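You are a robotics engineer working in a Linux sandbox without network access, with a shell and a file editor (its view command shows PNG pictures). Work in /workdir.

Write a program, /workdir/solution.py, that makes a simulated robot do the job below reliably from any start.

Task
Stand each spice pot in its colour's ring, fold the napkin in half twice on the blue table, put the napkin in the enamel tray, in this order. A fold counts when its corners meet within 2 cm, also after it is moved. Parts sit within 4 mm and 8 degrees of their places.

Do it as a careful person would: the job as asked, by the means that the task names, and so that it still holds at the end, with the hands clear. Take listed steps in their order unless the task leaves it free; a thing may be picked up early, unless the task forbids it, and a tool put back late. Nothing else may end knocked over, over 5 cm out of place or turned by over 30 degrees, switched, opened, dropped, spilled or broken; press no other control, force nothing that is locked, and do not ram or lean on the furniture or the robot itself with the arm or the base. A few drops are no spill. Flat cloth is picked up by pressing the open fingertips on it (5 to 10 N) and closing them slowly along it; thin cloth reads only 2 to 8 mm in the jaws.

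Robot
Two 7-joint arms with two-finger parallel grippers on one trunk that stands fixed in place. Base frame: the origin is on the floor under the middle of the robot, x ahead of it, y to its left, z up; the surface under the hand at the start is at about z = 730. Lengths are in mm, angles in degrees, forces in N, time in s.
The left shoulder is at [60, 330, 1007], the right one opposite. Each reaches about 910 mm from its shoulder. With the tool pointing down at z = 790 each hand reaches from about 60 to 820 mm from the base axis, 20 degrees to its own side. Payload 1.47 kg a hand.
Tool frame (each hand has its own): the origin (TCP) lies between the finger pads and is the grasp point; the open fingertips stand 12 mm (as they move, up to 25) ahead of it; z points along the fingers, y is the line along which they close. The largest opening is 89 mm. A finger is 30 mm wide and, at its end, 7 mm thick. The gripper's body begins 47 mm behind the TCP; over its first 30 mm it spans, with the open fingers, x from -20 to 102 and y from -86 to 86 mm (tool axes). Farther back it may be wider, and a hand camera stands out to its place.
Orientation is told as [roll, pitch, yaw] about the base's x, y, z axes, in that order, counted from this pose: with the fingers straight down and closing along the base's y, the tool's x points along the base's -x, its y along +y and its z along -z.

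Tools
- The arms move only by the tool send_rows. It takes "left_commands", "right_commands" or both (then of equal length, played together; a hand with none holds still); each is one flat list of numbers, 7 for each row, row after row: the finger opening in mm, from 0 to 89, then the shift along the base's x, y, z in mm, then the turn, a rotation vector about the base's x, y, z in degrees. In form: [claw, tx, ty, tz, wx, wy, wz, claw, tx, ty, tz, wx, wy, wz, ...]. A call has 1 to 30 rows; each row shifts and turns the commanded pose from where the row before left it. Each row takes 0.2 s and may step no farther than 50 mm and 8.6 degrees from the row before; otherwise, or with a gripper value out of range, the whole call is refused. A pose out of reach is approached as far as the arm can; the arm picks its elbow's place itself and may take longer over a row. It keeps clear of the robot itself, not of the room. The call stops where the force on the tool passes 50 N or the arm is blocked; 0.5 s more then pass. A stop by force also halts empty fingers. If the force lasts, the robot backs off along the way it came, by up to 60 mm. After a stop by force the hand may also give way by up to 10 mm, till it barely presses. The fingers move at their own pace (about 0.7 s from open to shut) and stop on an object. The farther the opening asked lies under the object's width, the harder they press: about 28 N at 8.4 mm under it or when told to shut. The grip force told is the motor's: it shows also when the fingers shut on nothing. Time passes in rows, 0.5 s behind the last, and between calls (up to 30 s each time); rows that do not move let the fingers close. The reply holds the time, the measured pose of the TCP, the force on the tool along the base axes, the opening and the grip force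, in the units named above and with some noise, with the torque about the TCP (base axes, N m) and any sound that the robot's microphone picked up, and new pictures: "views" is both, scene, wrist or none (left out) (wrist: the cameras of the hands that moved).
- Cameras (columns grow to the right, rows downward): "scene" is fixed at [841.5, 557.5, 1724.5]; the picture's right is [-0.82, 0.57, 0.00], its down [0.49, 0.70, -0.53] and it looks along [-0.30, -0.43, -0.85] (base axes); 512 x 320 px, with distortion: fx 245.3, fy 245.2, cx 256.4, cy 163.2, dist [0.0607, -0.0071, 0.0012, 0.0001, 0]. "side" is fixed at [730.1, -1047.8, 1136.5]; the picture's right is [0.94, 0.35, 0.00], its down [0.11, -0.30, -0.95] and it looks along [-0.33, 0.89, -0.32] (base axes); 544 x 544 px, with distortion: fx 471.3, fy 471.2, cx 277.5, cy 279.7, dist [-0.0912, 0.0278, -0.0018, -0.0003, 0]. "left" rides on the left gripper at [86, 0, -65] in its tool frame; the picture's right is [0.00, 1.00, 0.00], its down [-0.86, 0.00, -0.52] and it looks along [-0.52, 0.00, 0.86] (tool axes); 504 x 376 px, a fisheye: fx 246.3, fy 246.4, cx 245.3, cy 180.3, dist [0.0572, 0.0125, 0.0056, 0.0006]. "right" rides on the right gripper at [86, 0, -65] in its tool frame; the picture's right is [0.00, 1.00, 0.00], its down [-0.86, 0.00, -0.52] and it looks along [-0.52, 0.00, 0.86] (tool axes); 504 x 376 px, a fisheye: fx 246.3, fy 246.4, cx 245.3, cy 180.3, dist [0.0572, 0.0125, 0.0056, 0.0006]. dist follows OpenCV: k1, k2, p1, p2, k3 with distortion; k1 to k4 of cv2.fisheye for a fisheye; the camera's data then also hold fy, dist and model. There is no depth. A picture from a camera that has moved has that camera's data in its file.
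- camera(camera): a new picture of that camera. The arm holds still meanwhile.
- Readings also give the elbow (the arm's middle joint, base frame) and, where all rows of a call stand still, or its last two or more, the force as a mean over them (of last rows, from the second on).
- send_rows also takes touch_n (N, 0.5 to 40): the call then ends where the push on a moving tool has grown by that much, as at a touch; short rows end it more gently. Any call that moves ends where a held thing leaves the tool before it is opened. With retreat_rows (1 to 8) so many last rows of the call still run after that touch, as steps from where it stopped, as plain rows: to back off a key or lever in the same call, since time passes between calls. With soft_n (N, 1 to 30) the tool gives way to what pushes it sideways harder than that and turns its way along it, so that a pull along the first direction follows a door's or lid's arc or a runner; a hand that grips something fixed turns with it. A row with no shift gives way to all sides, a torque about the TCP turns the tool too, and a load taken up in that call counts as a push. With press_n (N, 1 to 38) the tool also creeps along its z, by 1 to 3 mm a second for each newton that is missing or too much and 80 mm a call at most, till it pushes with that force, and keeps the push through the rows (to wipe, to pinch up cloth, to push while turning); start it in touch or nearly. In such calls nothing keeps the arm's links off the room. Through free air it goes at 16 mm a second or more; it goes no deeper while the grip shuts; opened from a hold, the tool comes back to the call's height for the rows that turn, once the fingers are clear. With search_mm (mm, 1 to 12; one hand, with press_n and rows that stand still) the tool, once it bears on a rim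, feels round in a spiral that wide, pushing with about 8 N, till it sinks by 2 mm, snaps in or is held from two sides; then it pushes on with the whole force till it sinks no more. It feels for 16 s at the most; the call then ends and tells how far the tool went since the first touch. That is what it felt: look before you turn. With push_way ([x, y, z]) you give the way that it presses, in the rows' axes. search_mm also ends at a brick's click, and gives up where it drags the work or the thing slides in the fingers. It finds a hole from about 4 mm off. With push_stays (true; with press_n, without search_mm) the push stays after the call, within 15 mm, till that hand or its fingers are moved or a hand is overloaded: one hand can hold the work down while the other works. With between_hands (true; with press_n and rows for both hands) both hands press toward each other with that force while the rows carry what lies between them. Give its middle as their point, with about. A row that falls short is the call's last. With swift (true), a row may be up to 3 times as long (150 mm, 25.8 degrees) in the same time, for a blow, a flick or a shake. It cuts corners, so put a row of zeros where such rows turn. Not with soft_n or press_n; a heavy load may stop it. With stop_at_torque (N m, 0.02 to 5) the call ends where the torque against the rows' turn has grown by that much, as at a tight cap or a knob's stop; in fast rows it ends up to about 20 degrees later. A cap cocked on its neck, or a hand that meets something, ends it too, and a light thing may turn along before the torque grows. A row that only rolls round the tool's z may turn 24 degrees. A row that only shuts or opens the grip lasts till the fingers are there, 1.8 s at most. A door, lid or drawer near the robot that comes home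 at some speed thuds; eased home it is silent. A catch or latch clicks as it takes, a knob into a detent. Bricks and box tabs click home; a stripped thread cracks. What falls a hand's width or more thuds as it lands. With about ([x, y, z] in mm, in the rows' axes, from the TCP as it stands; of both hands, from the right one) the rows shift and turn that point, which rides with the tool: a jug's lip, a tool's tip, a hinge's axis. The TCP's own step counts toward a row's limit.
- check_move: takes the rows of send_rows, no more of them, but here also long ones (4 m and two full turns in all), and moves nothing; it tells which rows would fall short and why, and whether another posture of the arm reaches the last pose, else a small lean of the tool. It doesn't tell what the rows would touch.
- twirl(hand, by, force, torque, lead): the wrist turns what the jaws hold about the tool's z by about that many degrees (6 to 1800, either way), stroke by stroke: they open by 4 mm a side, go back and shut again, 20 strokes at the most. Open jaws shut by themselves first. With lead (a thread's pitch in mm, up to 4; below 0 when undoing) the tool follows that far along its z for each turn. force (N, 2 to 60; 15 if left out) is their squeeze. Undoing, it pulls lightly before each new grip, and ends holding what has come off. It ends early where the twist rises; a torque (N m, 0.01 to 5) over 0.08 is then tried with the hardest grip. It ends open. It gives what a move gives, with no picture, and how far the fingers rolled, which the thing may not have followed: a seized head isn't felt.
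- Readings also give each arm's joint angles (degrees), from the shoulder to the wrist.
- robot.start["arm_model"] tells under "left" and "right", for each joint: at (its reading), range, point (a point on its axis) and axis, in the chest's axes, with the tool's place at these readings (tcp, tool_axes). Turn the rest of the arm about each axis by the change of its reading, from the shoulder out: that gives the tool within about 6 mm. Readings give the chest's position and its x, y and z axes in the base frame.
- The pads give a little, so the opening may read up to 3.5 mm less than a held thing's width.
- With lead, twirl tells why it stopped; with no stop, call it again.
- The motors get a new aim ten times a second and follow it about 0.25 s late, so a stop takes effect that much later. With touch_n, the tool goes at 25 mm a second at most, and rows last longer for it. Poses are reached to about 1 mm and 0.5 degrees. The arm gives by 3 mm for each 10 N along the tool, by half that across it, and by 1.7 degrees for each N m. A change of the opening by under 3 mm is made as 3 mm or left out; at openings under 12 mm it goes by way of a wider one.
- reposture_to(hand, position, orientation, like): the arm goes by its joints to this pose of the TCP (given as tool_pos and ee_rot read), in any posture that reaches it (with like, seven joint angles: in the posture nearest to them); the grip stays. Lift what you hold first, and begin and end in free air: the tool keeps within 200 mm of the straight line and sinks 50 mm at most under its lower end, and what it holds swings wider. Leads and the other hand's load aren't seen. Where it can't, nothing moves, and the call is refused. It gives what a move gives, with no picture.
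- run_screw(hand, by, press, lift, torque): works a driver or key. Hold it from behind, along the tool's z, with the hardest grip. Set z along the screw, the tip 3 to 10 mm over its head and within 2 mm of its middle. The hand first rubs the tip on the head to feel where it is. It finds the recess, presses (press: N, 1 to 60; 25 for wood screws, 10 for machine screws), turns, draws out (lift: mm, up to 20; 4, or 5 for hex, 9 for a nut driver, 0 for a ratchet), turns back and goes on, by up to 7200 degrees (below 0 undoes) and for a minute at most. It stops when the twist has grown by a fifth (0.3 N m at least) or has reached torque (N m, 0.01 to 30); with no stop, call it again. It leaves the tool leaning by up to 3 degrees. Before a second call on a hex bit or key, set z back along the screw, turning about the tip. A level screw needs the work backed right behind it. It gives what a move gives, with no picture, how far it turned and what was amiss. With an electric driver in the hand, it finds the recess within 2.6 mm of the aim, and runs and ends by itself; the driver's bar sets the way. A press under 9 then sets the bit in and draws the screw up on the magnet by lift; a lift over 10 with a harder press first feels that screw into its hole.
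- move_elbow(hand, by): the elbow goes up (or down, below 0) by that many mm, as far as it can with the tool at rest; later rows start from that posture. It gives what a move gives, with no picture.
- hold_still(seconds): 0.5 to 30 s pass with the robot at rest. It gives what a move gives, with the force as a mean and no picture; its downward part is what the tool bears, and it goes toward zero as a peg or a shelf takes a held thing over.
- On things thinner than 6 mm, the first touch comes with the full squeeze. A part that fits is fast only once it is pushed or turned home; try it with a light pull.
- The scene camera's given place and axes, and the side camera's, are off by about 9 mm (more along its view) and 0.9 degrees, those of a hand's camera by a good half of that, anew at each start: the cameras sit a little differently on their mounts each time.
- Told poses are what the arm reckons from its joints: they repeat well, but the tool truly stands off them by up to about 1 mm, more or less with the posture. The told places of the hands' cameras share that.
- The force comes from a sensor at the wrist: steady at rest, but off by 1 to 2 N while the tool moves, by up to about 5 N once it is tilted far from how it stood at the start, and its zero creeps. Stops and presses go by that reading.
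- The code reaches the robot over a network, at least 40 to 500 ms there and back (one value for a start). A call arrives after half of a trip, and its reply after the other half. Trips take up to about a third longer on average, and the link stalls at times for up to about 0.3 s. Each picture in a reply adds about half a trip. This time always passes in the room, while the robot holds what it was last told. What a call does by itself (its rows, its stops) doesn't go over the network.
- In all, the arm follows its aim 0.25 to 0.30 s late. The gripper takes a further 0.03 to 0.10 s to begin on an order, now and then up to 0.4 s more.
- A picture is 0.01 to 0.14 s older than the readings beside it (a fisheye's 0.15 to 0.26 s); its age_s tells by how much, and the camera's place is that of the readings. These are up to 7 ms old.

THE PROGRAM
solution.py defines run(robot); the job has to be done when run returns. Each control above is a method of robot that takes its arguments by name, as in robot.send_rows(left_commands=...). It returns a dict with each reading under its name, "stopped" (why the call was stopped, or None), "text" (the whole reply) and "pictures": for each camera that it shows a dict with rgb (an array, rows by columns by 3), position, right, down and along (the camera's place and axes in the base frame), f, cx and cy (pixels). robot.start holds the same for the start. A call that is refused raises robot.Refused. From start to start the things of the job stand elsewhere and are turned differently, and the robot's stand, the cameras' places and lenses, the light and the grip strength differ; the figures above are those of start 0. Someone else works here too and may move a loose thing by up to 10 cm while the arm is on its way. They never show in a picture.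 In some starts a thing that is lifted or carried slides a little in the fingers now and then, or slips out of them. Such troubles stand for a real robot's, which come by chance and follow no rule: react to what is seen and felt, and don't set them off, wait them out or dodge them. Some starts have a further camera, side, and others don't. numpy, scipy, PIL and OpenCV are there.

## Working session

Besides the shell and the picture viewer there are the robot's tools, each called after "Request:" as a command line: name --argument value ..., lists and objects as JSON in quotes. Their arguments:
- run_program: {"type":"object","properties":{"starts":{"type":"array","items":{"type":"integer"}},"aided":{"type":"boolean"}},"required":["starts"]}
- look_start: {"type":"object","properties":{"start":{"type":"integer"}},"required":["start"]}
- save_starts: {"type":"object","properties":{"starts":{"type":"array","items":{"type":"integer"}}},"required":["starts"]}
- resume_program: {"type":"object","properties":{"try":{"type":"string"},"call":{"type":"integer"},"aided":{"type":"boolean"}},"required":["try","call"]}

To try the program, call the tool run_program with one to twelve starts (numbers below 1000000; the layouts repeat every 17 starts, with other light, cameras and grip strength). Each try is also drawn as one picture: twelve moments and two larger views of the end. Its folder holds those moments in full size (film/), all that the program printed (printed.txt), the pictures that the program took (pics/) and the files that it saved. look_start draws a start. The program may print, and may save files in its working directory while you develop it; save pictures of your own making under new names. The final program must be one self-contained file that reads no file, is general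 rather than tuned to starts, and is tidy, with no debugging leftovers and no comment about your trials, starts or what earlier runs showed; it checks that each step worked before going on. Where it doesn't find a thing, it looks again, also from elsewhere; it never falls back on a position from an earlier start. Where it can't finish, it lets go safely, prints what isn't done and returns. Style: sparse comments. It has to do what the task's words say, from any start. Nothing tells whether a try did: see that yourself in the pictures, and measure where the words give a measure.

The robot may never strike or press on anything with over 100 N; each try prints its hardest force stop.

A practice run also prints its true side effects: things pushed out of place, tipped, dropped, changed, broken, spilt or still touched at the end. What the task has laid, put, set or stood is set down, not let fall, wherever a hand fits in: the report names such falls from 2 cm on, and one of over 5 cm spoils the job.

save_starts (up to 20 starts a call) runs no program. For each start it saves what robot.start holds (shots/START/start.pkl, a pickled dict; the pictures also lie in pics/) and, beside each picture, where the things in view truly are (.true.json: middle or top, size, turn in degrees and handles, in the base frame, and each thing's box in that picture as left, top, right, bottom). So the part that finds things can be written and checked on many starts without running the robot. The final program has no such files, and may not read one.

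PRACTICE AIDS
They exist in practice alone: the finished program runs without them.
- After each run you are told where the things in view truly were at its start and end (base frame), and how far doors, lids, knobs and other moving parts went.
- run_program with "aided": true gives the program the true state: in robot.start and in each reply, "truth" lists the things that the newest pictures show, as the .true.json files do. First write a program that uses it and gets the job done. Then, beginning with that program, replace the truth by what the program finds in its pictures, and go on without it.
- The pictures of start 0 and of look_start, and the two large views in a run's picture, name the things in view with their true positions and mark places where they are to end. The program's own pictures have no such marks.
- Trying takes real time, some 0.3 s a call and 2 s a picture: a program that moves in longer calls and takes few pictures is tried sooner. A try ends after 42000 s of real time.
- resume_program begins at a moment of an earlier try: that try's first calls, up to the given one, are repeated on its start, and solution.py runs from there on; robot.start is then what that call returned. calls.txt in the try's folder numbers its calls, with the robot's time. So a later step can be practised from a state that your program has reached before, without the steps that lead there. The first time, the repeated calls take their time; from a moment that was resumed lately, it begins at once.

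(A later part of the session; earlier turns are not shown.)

```bash
cd /workdir; cat m2_sight.py; cat m5_linen.py
```

```text
# Tints are log(red / green), log(blue / green) and half the log of the brightness, all against the blue table's.
COLOURS = {"purple": (0.6, 0.55, 0), "black": (0.16, -0.02, -0.35), "blue": (-0.2, 0.42, -0.1),
           "green": (-0.48, -0.5, -0.15), "red": (1.05, -0.09, -0.15), "orange": (0.71, -0.66, -0.05),
           "white": (0.18, -0.1, 0.25), "yellow": (0.36, -1.0, 0)}
GROUNDS = {"table": (0, 0, 0), "shade": (0, 0, -0.17), "teal": (-0.45, -0.12, -0.1), "wood": (0.45, -0.22, -0.35)}
NAMES = [*COLOURS, *GROUNDS]
CAMERA = np.array([86.0, 0, -65])


def circle(count):
    return way(np.arange(count) * 360 / count).T


def sample(image, pixels):
    """The image at these (column, row) places."""
    flat = np.float32(pixels).reshape(-1, 2)
    grid = np.resize(flat, (len(flat) // 1000 + 1, 1000, 2))
    values = cv2.remap(image, grid, None, cv2.INTER_LINEAR, borderMode=cv2.BORDER_REPLICATE)
    return values.reshape(-1, *image.shape[2:])[:len(flat)].reshape(pixels.shape[:-1] + image.shape[2:])


class View:
    """A hand camera's picture. `mount` corrects the camera's told place and axes."""

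    def __init__(self, picture, mount, gap):
        self.picture, self.image = picture, picture["rgb"].astype(np.float32)
        self.focal, self.centre = np.array([picture["f"], picture["fy"]]), np.array([picture["cx"], picture["cy"]])
        self.angles = np.linspace(0, np.pi, 1000)
        self.radii = self.angles * np.polyval([*picture["dist"][::-1], 1], self.angles ** 2)
        self.told = np.array([picture[k] for k in ("right", "down", "along")], float).T
        self.names = None
        self.aim(np.zeros(6))
        self.clear = self.unhidden(gap)
        self.aim(mount)
        light = np.log(cv2.GaussianBlur(self.image, (0, 0), 0.8) + 8)
        tint = np.dstack([light[..., 0] - light[..., 1], light[..., 2] - light[..., 1], light.mean(-1) / 2])
        blue = (self.clear > 0) & (abs(tint[..., 0] + 0.22) < 0.16) & (abs(tint[..., 1] - 0.18) < 0.12)
        self.tint = tint - np.median(tint[blue | ~blue.any()], 0)

    def aim(self, mount):
        self.place, self.axes = self.picture["position"] + self.told @ mount[:3], self.told @ turn(mount[3:])

    def unhidden(self, gap):
        """1 where the picture shows neither the gripper nor the lens's rim."""
        rows, columns = np.indices(self.image.shape[:2])
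        clear = np.uint8((np.hypot(columns - self.centre[0], rows - self.centre[1]) < 1.17 * self.focal[0]) & (rows < 325))
        tool = self.told @ np.array([[0, 1, 0], [-0.857, 0, -0.515], [-0.515, 0, 0.857]])
        for side in (-1, 1):
            outline = [(gap / 2 - 4, reach_of_tips(gap) + 4), (gap / 2 + 13, reach_of_tips(gap) + 4), (gap / 2 - 8, -47),
                       (gap / 2 + 32, -25), (95, -47)]
            corners = [[x, side * y, z] for x in (-20, 20) for y, z in outline] - CAMERA
            cv2.fillConvexPoly(clear, cv2.convexHull(np.int32(self.pixels(self.place + corners @ tool.T))), 0)
        clear[[0, -1]] = clear[:, [0, -1]] = 0
        return clear.astype(np.float32)

    def pixels(self, points):
        local = (points - self.place) @ self.axes
        aside = np.hypot(local[..., 0], local[..., 1]) + 1e-9
        radius = np.interp(np.arctan2(aside, local[..., 2]), self.angles, self.radii)
        return local[..., :2] * (radius / aside)[..., None] * self.focal + self.centre

    def ground(self, pixels, z):
        """Where these pixels' rays meet the height z."""
        flat = (pixels - self.centre) / self.focal
        radius = np.hypot(flat[..., 0], flat[..., 1])[..., None] + 1e-9
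        angle = np.interp(radius, self.radii, self.angles)
        rays = np.concatenate([flat * np.sin(angle) / radius, np.cos(angle)], -1) @ self.axes.T
        return self.place[:2] + rays[..., :2] * (z - self.place[2]) / np.minimum(rays[..., 2:], -0.05)

    def read(self, image, places, z):
        """What an image of this view shows at these places of the height z."""
        return sample(image, self.pixels(np.concatenate([places, np.full_like(places[..., :1], z, float)], -1)))

    def sees(self, places, z):
        return self.read(self.clear, places, z) > 0.99

    def paint(self, colour):
        """1 where the picture is nearer to this colour than to any other."""
        if self.names is None:
            tints = [*COLOURS.values(), *GROUNDS.values()]
            self.names = np.argmin([((self.tint - np.float32(t)) ** 2).sum(-1) for t in tints], 0)
        return (self.names == NAMES.index(colour)) * self.clear

    def snap(self, points, normals, reach=2.5):
        """The shift that lays these outline points on the picture's edges."""
        steps, shift = np.arange(-reach, reach + 0.1, 0.25), np.zeros(2)
        smooth = cv2.GaussianBlur(self.image, (0, 0), 0.7)
        for _ in range(2):
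            lines = points[:, None] + shift + normals[:, None] * steps[:, None]
            slope = np.linalg.norm(sample(smooth, lines + 0.7 * normals[:, None]) - sample(smooth, lines - 0.7 * normals[:, None]), axis=-1)
            peak = np.maximum(slope - 0.6 * slope.max(1, keepdims=True), 1e-6)
            offset, weight = peak @ steps / peak.sum(1), np.minimum(slope.max(1) / 15, 1) * sample(self.clear, points)
            shift += least_squares(lambda s: np.r_[weight * (normals @ s - offset), 0.1 * s], [0, 0], loss="cauchy", f_scale=0.5).x
        return shift


def grid(reach, step):
    line = np.arange(-(reach // step), reach // step + 1) * step
    return np.stack(np.meshgrid(line, line, indexing="ij"), -1)


def spot_filter(radius, width, step):
    """Averages over a ring; over a disc if `radius` is 0."""
    kernel = np.float32(abs(np.linalg.norm(grid(radius + width + step, step), axis=-1) - radius) <= width)
    return kernel / kernel.sum()


class Eyes:
    """The hands' cameras, and a map of where they have seen the bare table."""

    def __init__(self, rig):
        self.rig, self.mount = rig, {h: np.zeros(6) for h in HANDS}
        self.places = grid(900, 5)[70:-70] + [650, -50]
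        self.bare, self.seen = np.zeros((2, *self.places.shape[:2]), bool)

    def view(self, hand):
        return View(self.rig.robot.camera(camera=hand)["pictures"][hand], self.mount[hand], self.rig.gap(hand))

    def look(self, hand, target, distance, twist=0, slant=19):
        """A view of `target`, which lies `slant` degrees off the fingers' line; None if the hand cannot get there."""
        rig, out = self.rig, self.rig.bearing(hand, target)
        offset = CAMERA + distance * np.array([-np.sin(np.radians(slant)), 0, np.cos(np.radians(slant))])
        for lean in (0, 10, -10, 20, 30, -20, 40, 50, 60):
            axes = facing(out + twist, lean, out)
            place = target - axes @ offset
            if place[2] > TABLE + 125 and rig.flies(hand, place, axes):
                return self.view(hand) if rig.fly(hand, place, axes) else None
        return None

    def chart(self, view):
        tint = view.read(view.tint, self.places, TABLE)
        near = np.linalg.norm(self.places - view.place[:2], axis=-1) < 1.4 * (view.place[2] - TABLE)
        seen = near & view.sees(self.places, TABLE)
        self.seen |= seen
        self.bare |= seen & (np.hypot(tint[..., 0], tint[..., 1]) < 0.1) & (abs(tint[..., 2]) < 0.25)

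    def room(self, places, small=0):
        """How far these places are from anything but bare table and things under `small` across."""
        blocked = ~self.bare
        if small:
            blocked = cv2.morphologyEx(np.uint8(blocked), cv2.MORPH_OPEN, np.uint8(spot_filter(0, small / 2, 5) > 0)) > 0
        room = np.float32(5 * ndi.distance_transform_edt(~blocked))
        return sample(room, ((places - self.places[0, 0]) / 5)[..., ::-1])
NAPKIN, PITCH, STRIPE = 340, 40, 10
TRAY, RIM, TRAY_FLOOR = 118, TABLE + 24, TABLE + 4


class Tray:
    """Its middle, and the heading from the wall that the left hand takes toward that middle."""

    def __init__(self, centre, angle):
        self.centre, self.angle = np.asarray(centre, float), angle

    def toward(self, direction):
        return way(heading(direction) - wrap(heading(direction) - self.angle, 90))

    def handle(self, z, opening=None):
        return at(self.centre - (TRAY - 1.5) * way(self.angle), z), facing(self.angle + 90), opening

    def inset(self, places):
        """How far inside the walls these places lie."""
        return TRAY - np.abs((places - self.centre) @ np.array([way(self.angle), way(self.angle + 90)]).T).max(-1)

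    def rim(self):
        """Points on the straight parts of the rim's outer edge, and their outward normals."""
        normals = np.repeat(way(self.angle + 90 * np.arange(4)).T, 11, 0)
        return self.centre + TRAY * normals + np.tile(np.linspace(-95, 95, 11), 4)[:, None] * across(normals.T).T, normals


def find_tray(view, guess, reach):
    """The tray within `reach` of the guess, or None."""
    places = guess.centre + grid(reach + 180, 3)
    tint, seen = view.read(view.tint, places, RIM), view.sees(places, RIM)
    warmth = tint[..., 0] - tint[..., 1]
    pale, bare = (np.float32(np.where(seen, m, 0.5)) for m in ((warmth > 0.2) & (warmth < 0.55), warmth < 0.2))
    best, offsets = (0, None), grid(175, 3)
    for angle in guess.angle + np.arange(-45, 45, 3):
        inset = Tray([0, 0], angle).inset(offsets)
        bands = [np.float32(abs(inset - depth) < 4) for depth in (5, -6)]
        fit = np.prod([cv2.filter2D(m, -1, band / band.sum())[60:-60, 60:-60] for m, band in zip((pale, bare), bands)], 0)
        if fit.max() > best[0]:
            best = fit.max(), Tray(places[60:-60, 60:-60].reshape(-1, 2)[fit.argmax()], angle)
    print("   ## tray fit", round(float(best[0]), 2))
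    return settle_tray(view, best[1]) if best[0] > 0.45 else None


def settle_tray(view, tray):
    steps = np.arange(-6, 6.1, 0.5)
    for _ in range(2):
        points, normals = tray.rim()
        tint = view.read(view.tint, points[:, None] + normals[:, None] * steps[:, None], RIM)
        warm = np.clip((tint[..., 0] - tint[..., 1] - 0.1) / 0.2, 0, 1)
        edges = points + normals * (12 * warm.mean(1) - 6)[:, None]
        clear = np.maximum(warm[:, 0] - warm[:, -1], 0) * view.sees(points, RIM)
        start = np.r_[tray.centre, tray.angle, 0]
        misses = lambda p: np.r_[(Tray(p[:2], p[2]).inset(edges) - p[3]) * clear, (p - start) * [0.1, 0.1, 0.1, 2]]
        pose = least_squares(misses, start, loss="cauchy").x
        tray = Tray(pose[:2], pose[2])
    return tray


class Napkin:
    """What a view shows of the napkin, on a grid of millimetres at the height z."""

    def __init__(self, view, middle, reach, allowed, z=TABLE + 2, warmth=0.28):
        self.places = middle + grid(reach, 1)
        tint = view.read(view.tint, self.places, z)
        self.seen, self.red = view.sees(self.places, z), tint[..., 0]
        possible = self.seen & allowed(self.places) & (abs(tint[..., 1] + 0.1) < 0.3)
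        red = ndi.binary_opening(possible & (self.red > 0.58), iterations=2)
        cloth = possible & (self.red - tint[..., 1] > warmth) & (ndi.distance_transform_edt(~red) < 19)
        labels, _ = ndi.label(ndi.binary_opening(cloth, iterations=2))
        counts = np.bincount(labels[red], minlength=2)[1:]
        need(counts.max() > 400, "the napkin is not in view")
        self.mask = ndi.binary_fill_holes(labels == 1 + counts.argmax())
        self.area = self.mask.sum() / NAPKIN ** 2
        self.middle = self.places[self.mask].mean(0)
        line = max(cv2.findContours(np.uint8(self.mask), cv2.RETR_EXTERNAL, cv2.CHAIN_APPROX_NONE)[0], key=len)[:, 0]
        self.outline = self.places[line[:, 1], line[:, 0]]

    def covers(self, places):
        return sample(np.float32(self.mask), (places - self.places[0, 0])[..., ::-1])

    def extreme(self, direction):
        reach = self.outline @ unit(direction)
        return np.average(self.outline, 0, np.exp(reach - reach.max())) + 2.5 * unit(direction)

    def corners(self):
        """Near left, far left, far right, near right."""
        angle = wrap(cv2.minAreaRect(np.float32(self.outline))[2], 90)
        return np.array([self.extreme(way(angle + a)) for a in (135, 45, -45, -135)])

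    def stripes(self, spot, angle, spread=20):
        """Clarity and wave vector of the stripes round `spot` that follow each other about along `angle`, and a point on one."""
        near = self.mask & (np.linalg.norm(self.places - spot, axis=-1) < 52)
        offsets, red = (self.places[near] - spot)[::3], self.red[near][::3]
        weights = np.exp(-(offsets ** 2).sum(1) / (2 * 26 ** 2))
        white = np.average(red, 0, weights) - red
        waves = np.array([way(angle + a) / pitch for a in range(-spread, spread + 1, 2) for pitch in range(PITCH - 7, PITCH + 3)])
        sums = np.exp(2j * np.pi * waves @ offsets.T) @ (weights * white) / np.sqrt(weights @ white ** 2 * weights.sum())
        k = np.abs(sums).argmax()
        return abs(sums[k]), waves[k], spot + waves[k] * np.angle(sums[k]) / (2 * np.pi * waves[k] @ waves[k])

    def hems(self, corner, inward):
        """Along both ways `inward` from a corner: how clear the stripes are, and how far in the first one lies."""
        found = [self.stripes(corner + 38 * np.sum(inward, 0), heading(d)) for d in inward]
        return min(f[0] for f in found), np.array([(wave @ (point - corner)) % 1 * PITCH for _, wave, point in found])

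    def flat(self):
        corners = self.corners()
        return self.area > 0.92 and np.linalg.norm(corners - np.roll(corners, 1, 0), axis=1).min() > NAPKIN - 28

    def points(self):
        """The outline's sharp points, each with how much it looks like one of the napkin's own corners."""
        found, patch = [], grid(40, 4).reshape(-1, 2)
        patch = patch[np.linalg.norm(patch, axis=1) < 42]
        tips = [self.extreme(d) for d in circle(36)]
        for point in sorted(tips, key=lambda p: self.covers(p + patch).mean()):
            if all(norm(point - other) > 60 for _, other in found):
                cloth = self.covers(point + patch)
                inward = unit(cloth @ patch)
                sides = [self.stripes(point + 45 * inward, heading(inward) + a, 30) for a in (-45, 45)]
                wedge = np.all([patch @ wave > 0 for _, wave, _ in sides], 0)
                overlap = (wedge * cloth).sum() / np.maximum(wedge, cloth).sum()
                found.append((overlap * min(sides[0][0], sides[1][0], 0.38) / 0.38, point))
        return found

    def hold(self, corner, inward):
        """The place and closing direction nearest to a corner at which both fingers stand on the cloth."""
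        spots, choices = corner + grid(66, 2).reshape(-1, 2), []
        for twist in (0, -12, 12, -25, 25, -40, 40):
            closing = way(heading(inward) + twist)
            fingers = [[side * depth * closing + w * across(closing) for depth in (23, 31) for w in (-10, 0, 10)] for side in (-1, 1)]
            cover = self.covers(spots[:, None] + np.reshape(fingers, (-1, 2))).mean(1)
            cost = np.linalg.norm(spots - corner, axis=1) + abs(twist) / 4 + 150 * (1 - cover)
            choices.append((cost.min(), spots[cost.argmin()], closing))
        return min(choices, key=lambda choice: choice[0])[1:]
```

```bash
cd /workdir; cat m6_cloth.py; cat full_aided.py; cat spy.py
```

```text
ELBOW = 140
ASTRAY = "a hand could not get over the napkin"


class Cloth:
    """Two-handed work on the napkin. Pairs of points list the left hand's first."""

    def __init__(self, rig):
        self.rig = rig

    def holds(self):
        return all(0.5 < self.rig.gap(h) < 16 for h in HANDS)

    def span(self):
        return norm(self.fingertips("left") - self.fingertips("right"))

    def middle(self):
        return (self.fingertips("left") + self.fingertips("right")) / 2

    def fingertips(self, hand):
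        return (self.rig.place(hand) + self.rig.axes(hand)[:, 2] * reach_of_tips(0))[:2]

    def hover(self, spots, angles, opening):
        """Both hands come to stand over their spots."""
        rig, z = self.rig, TABLE + 110
        rig.rise(HANDS)
        if any(norm(self.fingertips(h) - s) > 90 or abs(wrap(heading(rig.axes(h)[:, 0]) - a)) > 45
               for h, s, a in zip(HANDS, spots, angles)):
            if abs(wrap(angles[0])) < 45:
                self.line_up(spots, angles, z + 30)
            else:
                if norm(rig.place("right")[:2] - spots[0]) < 260:
                    rig.rest("right")
                for hand, spot, angle in zip(HANDS, spots, angles):
                    need(rig.swing(hand, *rig.reaching(hand, spot + [0, 30 * SIDE[hand]], z + 30, angle)[:2]), ASTRAY)
        need(rig.move({h: [rig.reaching(h, s, z, a, opening)] for h, s, a in zip(HANDS, spots, angles)}), ASTRAY)

    def line_up(self, spots, angles, z):
        """One hand behind the other: the left elbow must stand outward to pass over the right wrist."""
        rig = self.rig
        rig.rest("right")
        need(rig.swing("left", *tips(spots[0], z, angles[0])[:2], elbow=ELBOW), ASTRAY)
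        need(rig.swing("right", *tips([spots[1][0], min(spots[1][1] - 200, -100)], z, angles[1])[:2], wrist=-100), ASTRAY)

    def close(self, pose, opening, floor, force):
        """Presses the open fingertips down and shuts them slowly; pose(k, width) is hand k's pose."""
        rig = self.rig
        above = {h: [(pose(k, opening)[0] + UP * (floor + d), pose(k, opening)[1], opening) for d in (40, 3)]
                 for k, h in enumerate(HANDS)}
        need(rig.move(above), "the fingers could not be set on the napkin")
        rig.rows({h: [[opening, *STILL]] * 4 for h in HANDS}, press_n=force)
        widths = np.linspace(opening, 16, int(round((opening - 16) / 6)) + 1)
        rows = {h: [] for h in HANDS}
        for k, hand in enumerate(HANDS):
            for wide, narrow in zip(widths, widths[1:]):
                (p, R, _), (q, Q, _) = pose(k, wide), pose(k, narrow)
                rows[hand].append([narrow, *(q - p), *Rotation.from_matrix(Q @ R.T).as_rotvec(degrees=True)])
            drift = (pose(k, 10)[0] - pose(k, 16)[0]) * [1, 1, 0]
            rows[hand] += [[0, *drift, 0, 0, 0]] * 2 + [[0, *STILL]] * 6
        rig.rows(rows, press_n=force)
        rig.rows({h: [[0, 0, 0, 1.8, 0, 0, 0]] * 4 + [[0, *STILL]] * 3 for h in HANDS})  # the fingers jam while they bear
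        need(self.holds(), "a pinch caught no cloth")

    def pinch(self, spots, inward, opening=46, floor=TABLE + 1, lean=0, force=8):
        """Both fingers of each hand stand on the cloth and close along `inward`."""
        angles = [heading(across(n) * np.sign(across(n) @ (s - np.mean(spots, 0)))) for s, n in zip(spots, inward)]
        self.hover(spots, angles, opening)
        self.close(lambda k, width: tips(spots[k], width / 2 * np.sin(np.radians(lean)), angles[k], width,
                                         lean, heading(inward[k])), opening, floor, force)

    def scoop(self, ends, inward, layers, deep, side=12):
        """One finger pins the cloth `deep` inside its edge, the other brings the edge in from outside."""
        along = unit(ends[0] - ends[1])
        pins = [end - SIDE[h] * side * along + deep * inward for h, end in zip(HANDS, ends)]
        angles, opening, step = [heading(along), heading(-along)], deep + 11, 0.45 + 0.6 * layers

        def pose(k, width):
            lean = np.degrees(np.arcsin(step / (max(width, 16) + 7)))
            return tips(pins[k] - inward * width / 2, step / 2, angles[k], width, lean, heading(inward))

        self.hover([p - inward * opening / 2 for p in pins], angles, opening)
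        self.close(pose, opening, TABLE + 1, 9)

    def abreast(self, hand, span, middle, z, angle, opening=0):
        """A hand's pose, `angle` being the heading from the right hand to the left."""
        return self.rig.reaching(hand, middle + SIDE[hand] * span / 2 * way(angle), z, angle + 90 - 90 * SIDE[hand], opening)

    def travel(self, path, span, step):
        return self.rig.move({h: [self.abreast(h, span, *stop) for stop in path] for h in HANDS}, step=step)

    def carry(self, path, span, step=25):
        moved = self.travel(path, span, step)
        need(self.holds(), "the napkin slipped from the fingers")
        need(moved, "the hands were stopped while carrying the napkin")

    def tauten(self):
        apart = at(unit(self.fingertips("left") - self.fingertips("right")), 0) * 3
        count = int(np.clip((NAPKIN - self.span()) / 6, 1, 30))
        self.rig.rows({h: [[0, *(SIDE[h] * apart), 0, 0, 0]] * count for h in HANDS}, touch_n=2)
        need(self.holds(), "the napkin slipped from the fingers")
        return self.span() - 3

    def lay(self, end, forward, length):
        """Hangs the held edge out taut and draws the cloth down along x, until the hands are low over `end`."""
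        start, ahead = end - [forward * (length + 15), 0], np.array([forward, 0.0])
        self.carry([(start - 20 * ahead, TABLE + length + 26, 90)], self.span(), step=45)
        span = self.tauten()
        stops = [(-25, length + 4), (30, length - 24), (length - 25, 40), (length + 22, 30)]
        self.carry([(start + s * ahead, TABLE + z, 90) for s, z in stops], span, step=35)
        return span

    def drop_edge(self, end, forward, span):
        """Lets go of an edge that was laid down turned over."""
        rig = self.rig
        self.carry([(end + [15 * forward, 0], TABLE + 12, 90)], span)
        rig.grip(HANDS, 50)
        rig.move({h: [(rig.place(h) + [20 * forward, 0, 60],)] for h in HANDS})

    def smooth_edge(self, end, forward, span):
        """Lets go of an edge by undoing its pinches on the table."""
        rig = self.rig
        self.carry([(end, TABLE + 2, 90)], span, step=10)
        rig.rows({h: [[0, *STILL]] * 3 for h in HANDS}, press_n=8)
        widths = [0, *range(12, 43, 6)]
        rig.rows({h: [[b, forward * (b - a) / 2, SIDE[h] * (b - a) / 6, reach_of_tips(b) - reach_of_tips(a), 0, 0, 0]
                      for a, b in zip(widths, widths[1:])] + [[widths[-1], *STILL]] for h in HANDS}, press_n=8)
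        rig.rows({h: [[widths[-1], 0, 0, dz, 0, 0, 0] for dz in (10, 30, 30)] for h in HANDS})

    def iron(self, ends, inward, shifts, seconds):
        """Presses the ends of an edge flat and draws them along the table by `shifts`."""
        rig, along = self.rig, unit(ends[0] - ends[1])
        spots = [end - SIDE[h] * 14 * along + 21 * inward for h, end in zip(HANDS, ends)]
        angles = [heading(along), heading(-along)]
        self.hover(spots, angles, 24)
        need(rig.move({h: [tips(s, TABLE + z, a, 24) for z in (40, 6)] for h, s, a in zip(HANDS, spots, angles)}), ASTRAY)
        rig.rows({h: [[24, *STILL]] * 5 for h in HANDS}, press_n=12)
        rig.rows({h: [[24, *(shift / 6), 0, 0, 0, 0]] * 6 + [[24, *STILL]] * int(5 * seconds)
                  for h, shift in zip(HANDS, shifts)}, press_n=12)
        rig.rows({h: [[24, 0, 0, dz, 0, 0, 0] for dz in (10, 40, 40)] for h in HANDS})

    def fold(self, ends, goal, layers, deep=44, side=12):
        """Turns the edge between `ends` over, to lie between the points of `goal`."""
        start, finish = np.mean(ends, 0), np.mean(goal, 0)
        held, along = unit(ends[0] - ends[1]), unit(goal[0] - goal[1])
        self.scoop(ends, across(held) * np.sign(across(held) @ (finish - start)), layers, deep, side)
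        ahead, radius, span = unit(finish - start), norm(finish - start) / 2 - deep, self.span()
        first, last = heading(held), heading(held) + wrap(heading(along) - heading(held))
        arc = [((start + finish) / 2 + ahead * radius * s, TABLE + 1 + radius * z, first + (last - first) * (s + 1) / 2)
               for s, z in ((-0.95, 0.16), (-0.75, 0.43), (-0.3, 0.72), (0.25, 0.72), (0.65, 0.45))]
        self.carry(arc[:2], span)
        if layers == 1:
            span = self.tauten()
        ahead = across(along) * np.sign(across(along) @ ahead)
        landing = finish if layers == 1 else goal[1] + along * (side + span / 2)
        landing, low = landing - ahead * (deep - 14), TABLE + 3 + 3 * layers
        down = [(landing - ahead * s, low + z, last) for s, z in ((22, 24), (4, 10), (0, 0))]
        self.carry(arc[2:] + down[:1], span)
        self.carry(down[1:], span, step=12)
        self.stroke_out(landing, ahead, span, last, low)

    def stroke_out(self, landing, ahead, span, angle, low, back=34, wide=78, force=8):
        """Lets go of a turned edge; one finger then pins the cloth while the other strokes the edge out."""
        rig = self.rig
        self.travel([(landing + ahead * width / 2, low, angle, width) for width in (12, 24)], span, 12)
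        self.travel([(landing + ahead * s, low + z, angle, 24) for s, z in ((12, 36), (-back, 36), (-back, 0))], span, 20)
        rig.rows({h: [[24, *STILL]] * 4 for h in HANDS}, press_n=force)
        widths = np.arange(24, wide + 1, 6)
        rig.rows({h: [[b, *(ahead * (b - a) / 2), reach_of_tips(b) - reach_of_tips(a), 0, 0, 0]
                      for a, b in zip(widths, widths[1:])] + [[wide, *STILL]] * 10 for h in HANDS}, press_n=force)
        rig.rows({h: [[wide, 0, 0, dz, 0, 0, 0] for dz in (10, 30, 40)] for h in HANDS})

    def drag_in(self, ends, inward, tray, deep=40):
        """Takes the folded napkin by its last crease and draws it over the rim, its corners trailing."""
        rig = self.rig
        self.scoop(ends, inward, 3.5, deep, side=14)
        start, span, ahead, first = self.middle(), self.span(), tray.toward(-inward), heading(ends[0] - ends[1])
        last = first + wrap(heading(ahead) - heading(-inward))
        self.carry([(start - inward * 10, TABLE + 15, first), (start - inward * 45, RIM + 18, first)]
                   + [(tray.centre + ahead * s, RIM + z, last) for s, z in ((-60, 18), (0, 11), (40, -4), (58, -12))],
                   span, step=12)
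        rig.rows({h: [[width, *(ahead * 5), 0, 0, 0, 0] for width in (10, 20, 30)] + [[30, 0, 0, 25, 0, 0, 0]] * 3
                  for h in HANDS})

    def press(self, hand, spot, angle, floor, seconds):
        rig = self.rig
        rig.rise([hand])
        need(rig.swing(hand, *tips(spot, TABLE + 110, angle)[:2]), "a hand could not get over the napkin")
        rig.move({hand: [tips(spot, floor + z, angle, 24) for z in (40, 6)]}, step=25)
        rig.rows({hand: [[24, *STILL]] * int(5 * seconds)}, press_n=18)
        rig.go(hand, rig.place(hand) + 80 * UP, step=25)


def slide(rig, tray, path):
    """The left hand takes the tray by a wall and slides it through the poses of `path`."""
    z = RIM + 14
    rig.rise(["left"])
    need(rig.swing("left", *tray.handle(z + 110)[:2]), "the hand could not get over the tray")
    need(rig.move({"left": [tray.handle(z + 32, 24)]}) and rig.move({"left": [tray.handle(z)]}, touch_n=6),
         "the fingers did not get round the tray's wall")
    rig.grip(["left"], 0)
    moved = 1.5 < rig.gap("left") < 9 and rig.move({"left": [p.handle(z + 0.5) for p in path]}, step=20)
    rig.grip(["left"], 24)
    rig.rise(["left"])
    need(moved, "the tray did not follow the hand")
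import sys; sys.path.insert(0,'/workdir')
from spy import *
def run(robot):
    S=Spy(robot); g=Rig(S); cl=Cloth(g); t=S.T['blue table']['top']; xn,cy=t[0]-430,t[1]; sy=S.T['spice stand']['centre'][1]
    near=max(250,xn+25); home=ttray(S); pick=Tray([xn+140,min(385,cy+515)],-180)
    yc=max(sy+77+45+170,min(35,cy+155)); print('   ## plan',xn,cy,near,yc,pick.centre)
    def see(tag,c): shot(g,c); return S.nap(tag)[:,:2]
    see('home',home.centre)
    mid=Tray([max((home.centre[0]+pick.centre[0])/2,xn+180),min((home.centre[1]+pick.centre[1])/2,cy+470)],(home.angle-180)/2-10)
    slide(g,home,[mid,pick]); C=see('pick',pick.centre); T=ttray(S); c=T.centre; u=way(T.angle); v=across(u)
    cl.pinch([c+77*u+max((C[1]-c)@v+14,-92)*v,c+77*u+min((C[2]-c)@v-14,92)*v],[-u,-u],42,735,lean=3,force=9)
    m=cl.middle(); w=cl.span(); y1=min(yc,c[1]-118-175); y1=max(y1,sy+77+200)
    cl.carry([(m,815,90)],w,45); cl.carry([(m+[20,-40],980,90),(m+[30,-140],1060,90)],w+50,45)
    end=np.array([near+315,y1]); w=cl.lay(end,1,300); cl.drop_edge(end,1,w); C=see('cycle1',[near+170,yc])
    if c[1]<yc+170+118+30:
        park=Tray([c[0],yc+170+118+35],-180); slide(g,T,[park]); C=see('parked',[near+170,yc]); T=ttray(S)
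    for k,(i,j) in enumerate([(0,3),(1,2),(0,3)]):
        a,b=(2*i-j)%4,(2*j-i)%4; n=across(unit(C[i]-C[j])); n=n*np.sign(n@(C[a]-C[i])); inn=[unit(unit(C[a]-C[i])+n),unit(unit(C[b]-C[j])+n)]
        sp=[p+across(m)*np.sign(across(m)@(q-p))*10+m*31 for p,q,m in((C[i],C[j],inn[0]),(C[j],C[i],inn[1]))]
        cl.pinch(sp,inn); d=-1 if n[0]>0 else 1; phi=heading(sp[0]-sp[1]); m=cl.middle(); w=cl.span()-10
        end=np.array([near+(53 if d<0 else 300),yc]); cl.carry([(m,780,phi),((m+end-[d*309,0])/2,930,(phi+90)/2)],w,45)
        w=cl.lay(end,d,294); cl.smooth_edge(end,d,w); C=see(f'cycle{k+2}',[near+170,yc])
        if S.T['napkin']['lies_open']>=.96 and min(norm(C[q]-C[q-1]) for q in range(4))>315: break
    e=unit(C[0]-C[3]); S.watch=True; cl.iron([C[1],C[2]],across(e),[e*((C[0]-C[1])@e+2),e*((C[3]-C[2])@e-2)],2); C=S.nap('ironed')[:,:2]
    cl.fold([C[1],C[2]],[C[0],C[3]],1); S.watch=False; C=see('fold1',[near+85,yc]); S.offs([(1,0),(2,3)],'fold1')
    e=across(unit(C[3]-C[0])); a=(C[0]+C[1])/2; S.watch=True; cl.iron([a+e*166,a],-across(e),[e*0,e*0],2); C=S.nap('ironed')[:,:2]
    e=across(unit(C[3]-C[0])); a=(C[0]+C[1])/2; a[1]=min(C[0,1],C[1,1])+3; b=(C[2]+C[3])/2-[0,5]
    cl.fold([a+e*166,a],[b+e*166,b],2); S.watch=False; M=(a+b)/2; C=see('fold2',M+[85,-85]); P=[(0,3),(1,3),(2,3)]; S.offs(P,'fold2')
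    n=-across(e); dock=Tray(M+e*85-n*(118+28),heading(e)-180); slide(g,T,[dock]); C=see('docked',M+[85,30]); S.offs(P,'docked'); T=ttray(S)
    S.watch=True; cl.drag_in([M+e*168,M],n,T); S.watch=False; C=see('in',T.centre); S.offs(P,'in')
    cl.press('left',C.mean(0)+e*10-n*20,heading(e),736,5); C=see('pressed',T.centre); S.offs(P,'pressed')
    slide(g,ttray(S),[mid,home]); C=see('home',home.centre); S.offs(P,'home')
import sys,time,glob,json,numpy as np
src=''.join(open(f).read()+'\n\n' for f in sorted(glob.glob('/workdir/m[0-9]_*.py')))
exec(compile(src,'lib','exec'))
np.set_printoptions(precision=1,suppress=True,linewidth=200)
class Spy:
    def __init__(s,robot,path='log.txt'):
        s.r=robot; s.start=robot.start; s.Refused=robot.Refused; s.T={}; s.take(robot.start); sys.stdout=open(path,'w',buffering=1); s.n=0; s.t0=time.time(); s.k=0; s.watch=False; s.joints=False
    def take(s,r):
        for t in r.get('truth',[]): s.T[t['name']]=t
    def __getattr__(s,name):
        f=getattr(s.r,name)
        def call(**kw):
            t=time.time(); s.n+=1
            if s.watch and name=='send_rows': kw['views']='scene'
            try: r=f(**kw)
            except s.Refused as e: print(s.n,name,'REFUSED',str(e)[:200]); raise
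            s.take(r)
            if r.get('pictures') and s.T and kw.get('views')!='scene':
                s.k+=1; import pickle; pickle.dump({'pics':r['pictures'],'truth':dict(s.T),'n':s.n},open(f'shot{s.k:03d}.pkl','wb'))
            if 'left_tool_pos' in r:
                hs=[h for h in('left','right') if h+'_commands' in kw or kw.get('hand')==h]
                o=' '.join(f'{k}={v}' for k,v in kw.items() if k in('press_n','touch_n','search_mm'))
                print(s.n,name[:4],o,f"{time.time()-t:.0f}s t{r['t']:.0f}",(r['stopped'] or '')[:60],*[f"|{h[0]} {np.round(r[h+'_tool_pos']).astype(int)} y{r[h+'_ee_rot'][2]:.0f} F{np.round(r[h+'_contact_force']).astype(int)} gap{r[h+'_finger_gap']} g{r[h+'_gripper_force']:.0f}"+(f" q{np.round(r[h+'_joint angles']).astype(int)} e{r[h+'_elbow'][1]:.0f}" if name!='send_rows' or s.joints else '') for h in hs])
                for l in r['text'].split('\n'):
                    if not l.startswith(('stopped in','t:','left_','right_','chest','left joints','right joints')): print('     >',l[:200])
                if s.watch and name=='send_rows': print('      W',np.array(s.T['napkin']['own_corners']).astype(int).tolist())
            else: print(s.n,name,kw)
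            return r
        return call
    def nap(s,tag=''):
        t=s.T['napkin']; C=np.array(t['own_corners']); D=np.linalg.norm(C[:,None]-C,axis=2)
        print('   NAP',tag,f'#{s.n}',C.astype(int).tolist(),t['lies_open'],t['top_z'],'d',[int(D[a,b]) for a,b in((0,1),(1,2),(2,3),(3,0),(0,2),(1,3))]); return C
    def offs(s,pairs,tag=''):
        C=np.array(s.T['napkin']['own_corners']); print('   ## offs',tag,f'#{s.n}',[(C[a]-C[b]).round().astype(int).tolist() for a,b in pairs],'max',round(np.linalg.norm(C[:,None]-C,axis=2).max()))
def variant(vs):
    k=int(open('/workdir/q.txt').read()); open('/workdir/q.txt','w').write(str(k+1)); v=vs[k%len(vs)]; print('   ## variant',v); return v
def shot(g,c,z=1060):
    g.rest('right'); g.rise(['left']); g.grip(['left'],88); a=0 if c[0]<480 else 130
    if not g.swing('left',at(np.array(c)+way(a)*150,z),facing(a)): print('   ## look failed')
    return g.robot.camera(camera='left')['pictures']['left']
def ttray(S):
    t=S.T['linen tray']; return Tray(t['top'][:2],t['yaw']-360*(t['yaw']>90))
```

```bash
cd /workdir; cat m3_pots.py; cat pots_driver.py
```

```text
POT_RADIUS, POT_HEIGHT, CAP = 15, 56, 21.5
STAND, RING, RING_TOP, SEAT = 77, 18.5, TABLE + 26, TABLE + 11


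def pot_outline(view, centre, axis, length=POT_HEIGHT):
    """Points on a pot's outline in the picture, and their outward normals."""
    first = unit(np.cross(axis, [1, 2, 3]))
    rim = centre + POT_RADIUS * circle(36) @ [first, np.cross(axis, first)]
    ends = view.pixels(np.vstack([rim + axis * length / 2, rim - axis * length / 2]))
    hull = cv2.convexHull(np.float32(ends))[:, 0]
    hull = np.vstack([hull, hull[:1]])
    run = np.r_[0, np.cumsum(np.linalg.norm(np.diff(hull, axis=0), axis=1))]
    points = np.stack([np.interp(np.linspace(0, run[-1], 48, endpoint=False), run, hull[:, k]) for k in (0, 1)], 1)
    normals = (np.roll(points, -1, 0) - np.roll(points, 1, 0))[:, ::-1] * [1, -1]
    return points, normals / np.linalg.norm(normals, axis=1, keepdims=True)


def outline_fit(view, colour, centres, axis, length=POT_HEIGHT):
    """How well a pot of this colour and axis fits at each of these middles."""
    middle = centres.mean(0)
    points, normals = pot_outline(view, middle, axis, length)
    points = points + (view.pixels(centres) - view.pixels(middle))[:, None]
    margin = max(2.2, 2.5 * view.focal[0] / norm(middle - view.place))
    inner, outer, own = points - margin * normals, points + margin * normals, view.paint(colour)
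    contrast = np.minimum(np.linalg.norm(sample(view.tint, inner) - sample(view.tint, outer), axis=-1) / 0.2, 1)
    return (contrast * (0.25 + 0.75 * sample(own, inner)) * (1 - sample(own, outer)) * sample(view.clear, inner)).mean(1)


def match_pot(view, colour, centre, axis, reach, length=POT_HEIGHT):
    """The best fit within `reach` of `centre`, at its height, and where that is."""
    centres = centre + np.insert(grid(reach, reach / 10).reshape(-1, 2), 2, 0, 1)
    scores = outline_fit(view, colour, centres, axis, length)
    return scores.max(), np.average(centres, 0, np.exp(100 * (scores - scores.max())))


def match_cap(view, colour, spot, floor, reach):
    """How well the cap of a pot that stands on `floor` fits near `spot`, and how far off it is."""
    score, centre = match_pot(view, colour, at(spot, floor + POT_HEIGHT - CAP / 2), UP, reach, CAP)
    return score, norm(centre[:2] - spot)


def settle_pot(view, centre, axis):
    for _ in range(2):
        centre = at(view.ground(view.pixels(centre) + view.snap(*pot_outline(view, centre, axis)), centre[2]), centre[2])
    return centre


def pot_spots(view, colour, z):
    """Middles of the pot-sized patches of this colour."""
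    places = view.place[:2] + grid(1.3 * (view.place[2] - z), 2)
    patch = view.read(view.paint(colour), places, z)
    depth = 2 * ndi.distance_transform_edt(cv2.GaussianBlur(patch, (0, 0), 1) > 0.5)
    labels, count = ndi.label(depth > 4)
    peaks = ndi.maximum_position(depth, labels, range(1, count + 1))
    return [places[p] for p in sorted(peaks, key=lambda p: -depth[p]) if 6 < depth[p] < 22][:8]


def rings_at(pose):
    """The rings' middles for the stand's x, y and turn."""
    return pose[:2] + np.vstack([[0, 0], 54 * way(pose[2] + np.arange(7) * 360 / 7).T])


def best_pose(maps, places, turns):
    """The stand's pose at which the rings' maps sum highest, and their mean there."""
    best, step, size = (-1, None), places[1, 0, 0] - places[0, 0, 0], len(places)
    maps = [np.pad(m, 40) for m in maps]
    for angle in turns:
        starts = 40 + np.int32(np.round(rings_at(np.array([0, 0, angle])) / step))
        total = sum(m[i:i + size, j:j + size] for m, (i, j) in zip(maps, starts)) / len(maps)
        if total.max() > best[0]:
            best = total.max(), np.r_[places.reshape(-1, 2)[total.argmax()], angle]
    return best


def ring_points(view, middles):
    """Points on the crests of the rings near these middles, and how clear each is."""
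    spokes, steps = circle(32), np.arange(-3.5, 3.6, 0.25)
    lines = middles[:, None, None] + spokes[:, None] * (RING + steps[:, None])
    light = view.read(cv2.GaussianBlur(view.image.max(-1), (0, 0), 0.6), lines, RING_TOP)
    height = light.max(-1) - np.maximum(light[..., 0], light[..., -1])
    crest = np.maximum(light - (light.max(-1) - 0.5 * height - 1e-3)[..., None], 0)
    points = middles[:, None] + spokes * (RING + crest @ steps / crest.sum(-1))[..., None]
    return points, np.minimum(height / 25, 1) * view.sees(points, RING_TOP)


def settle_stand(view, pose, weights=np.ones(8)):
    for _ in range(3):
        points, clear = ring_points(view, rings_at(pose))
        misses = lambda p: np.r_[((np.linalg.norm(points - rings_at(p)[:, None], axis=-1) - RING) * clear * weights[:, None]).ravel(),
                                 0.1 * (p - pose)]
        pose = least_squares(misses, pose, loss="cauchy", f_scale=0.4).x
    return pose


def empty_stand(view):
    """The empty stand's pose, its white ring the first of the outer ones, and its rings' colours; or None."""
    places = view.place[:2] + grid(1.7 * (view.place[2] - RING_TOP), 2)
    light = view.read(np.log(view.image.max(-1) + 8), places, RING_TOP)
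    crest = spot_filter(RING, 2, 2)
    ridge = cv2.filter2D(light, -1, crest) - np.maximum(*[cv2.filter2D(light, -1, spot_filter(r, 2, 2)) for r in (12, 24.5)])
    score, pose = best_pose([np.clip(ridge, 0, 0.15) * view.sees(places, RING_TOP)] * 8, places, np.arange(0, 51, 3))
    if score < 0.06 or not view.sees(pose[:2] + 76 * circle(12), RING_TOP).all():
        return None
    pose = settle_stand(view, pose)
    tints = np.median(view.read(view.tint, rings_at(pose)[:, None] + RING * circle(24), RING_TOP), 1)
    _, order = linear_sum_assignment(((tints[:, None] - list(COLOURS.values())) ** 2).sum(-1))
    colours = [NAMES[k] for k in order]
    first = max(colours.index("white"), 1)
    return pose + [0, 0, (first - 1) * 360 / 7], colours[:1] + colours[first:] + colours[1:first]


def calibrate(views, poses, fixed=None):
    """A camera's mount, the stand's pose and the worst view's misfit, from views of the empty stand."""
    values = np.r_[np.zeros(6), poses[0] if fixed is None else fixed]
    for _ in range(2):
        crests = [ring_points(view, rings_at(pose)) for view, pose in zip(views, poses)]
        pixels = [v.pixels(np.insert(points, 2, RING_TOP, -1)) for v, (points, _) in zip(views, crests)]

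        def misses(values):
            middles, out = rings_at(values[6:] if fixed is None else fixed)[:, None], []
            for view, pixel, (_, clear) in zip(views, pixels, crests):
                view.aim(values[:6])
                out.append((np.linalg.norm(view.ground(pixel, RING_TOP) - middles, axis=-1) - RING) * clear)
            return np.r_[np.arcsinh(np.ravel(out)), values[:3] * 0.5, values[3:6] * 6]

        values = least_squares(misses, values).x
        poses = [values[6:]] * len(views)
        errors = misses(values)[:-6].reshape(len(views), -1)
    return values[:6], values[6:], np.sqrt((errors ** 2).mean(1)).max()


def find_stand(view, colours, filled):
    """The stand's pose by the colours of its rings and of the pots in them, or None."""
    places = view.place[:2] + grid(1.5 * (view.place[2] - RING_TOP), 2)
    maps = [cv2.filter2D(view.read(view.paint(c), places, z), -1, spot_filter(*shape, 2)) for c in colours
            for z, shape in [(SEAT + POT_HEIGHT, (0, 12)) if c in filled else (RING_TOP, (RING, 2))]]
    score, pose = best_pose(maps, places, range(0, 360, 3))
    return pose if score > 0.45 else None


def find_pot(view, colour, allowed, lying=False):
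    """The best fit of an upright or lying pot of this colour at an allowed place: its score and middle."""
    best, z = (0, None), TABLE + (POT_RADIUS if lying else POT_HEIGHT / 2)
    for spot in filter(allowed, pot_spots(view, colour, 2 * z - TABLE)):
        for axis in np.insert(circle(24)[:12], 2, 0, 1) if lying else [UP]:
            _, centre = match_pot(view, colour, at(spot, z), axis, 25 if lying else 20)
            best = max(best, match_pot(view, colour, centre, axis, 5), key=lambda fit: fit[0])
    return best


def fit_pot(views, colour, spot):
    """Score, middle and axis of a pot near `spot`: flat or upright on the table, or else anyhow on something."""
    def fit(spot, reach, step, lean, angle, floors):
        axis = -facing(angle, lean)[:, 2]
        rise = POT_HEIGHT / 2 * axis[2] + POT_RADIUS * norm(axis[:2])
        centres = np.vstack([np.insert(spot[:2] + grid(reach, step).reshape(-1, 2), 2, floor + rise, 1) for floor in floors])
        scores = np.mean([outline_fit(view, colour, centres, axis) for view in views], 0)
        centre = np.average(centres, 0, np.exp(100 * (scores - scores.max())))
        return scores.max() - 0.12 * (floors[0] > TABLE), centre, axis, lean, angle, floors

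    raised = range(SEAT, TABLE + 47, 5)
    poses = [(0, 0, [TABLE]), (0, 0, raised)] + [(90, a, floors) for a in range(0, 180, 15) for floors in ([TABLE], raised)]
    poses += [(lean, angle, raised) for lean in (35, 65) for angle in range(0, 360, 24)]
    _, centre, _, lean, angle, floors = max((fit(spot, 30, 4, *pose) for pose in poses), key=lambda f: f[0])
    fits = [fit(centre, 5, 1, lean, angle + twist, floors) for twist in range(-15, 16, 3)]
    weights = np.exp([50 * f[0] for f in fits])
    return max(f[0] for f in fits), *(np.average([f[k] for f in fits], 0, weights) for k in (1, 2))


def holes(view, centre, axis):
    """How clearly the end that `axis` points to shows the cap's six holes."""
    first = unit(np.cross(axis, [1, 2, 3]))
    rings = grid(3, 0.5).reshape(-1, 1, 2) + 8.5 * circle(36)
    tints = sample(view.tint, view.pixels(centre + axis * POT_HEIGHT / 2 + rings @ [first, np.cross(axis, first)]))
    waves = np.linalg.norm(np.fft.rfft(tints, axis=1), axis=-1)
    return (waves[:, 6] - waves[:, [4, 5, 7, 8]].max(1)).max()
import sys,os; sys.path.insert(0,'/workdir')
from spy import *
def run(robot):
    S=Spy(robot); g=Rig(S); e=Eyes(g); sp=Spices(g,e); n=int(os.getcwd().split('start')[-1])
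    if n>=300:
        rng=np.random.default_rng(n); drop=set(rng.choice(list(COLOURS),2,replace=False)); lower=sp.lower; put=sp.put
        def bad(colour,lean):
            if colour in drop:
                drop.discard(colour); p=sp.stand[:2]+rng.uniform(-60,60,2); sp.carry(p,g.bearing('right',p),lean); g.grip(['right'],50); print('   ## DROP'); raise Trouble('dropped')
            put(colour,lean)
        sp.put=bad
    rows=g.rows
    def lim(*a,**k):
        assert S.n<520,'too long'
        return rows(*a,**k)
    g.rows=lim
    sp.stand_pots()
    e.look('right',at(sp.stand,TABLE),260,0,8)
```

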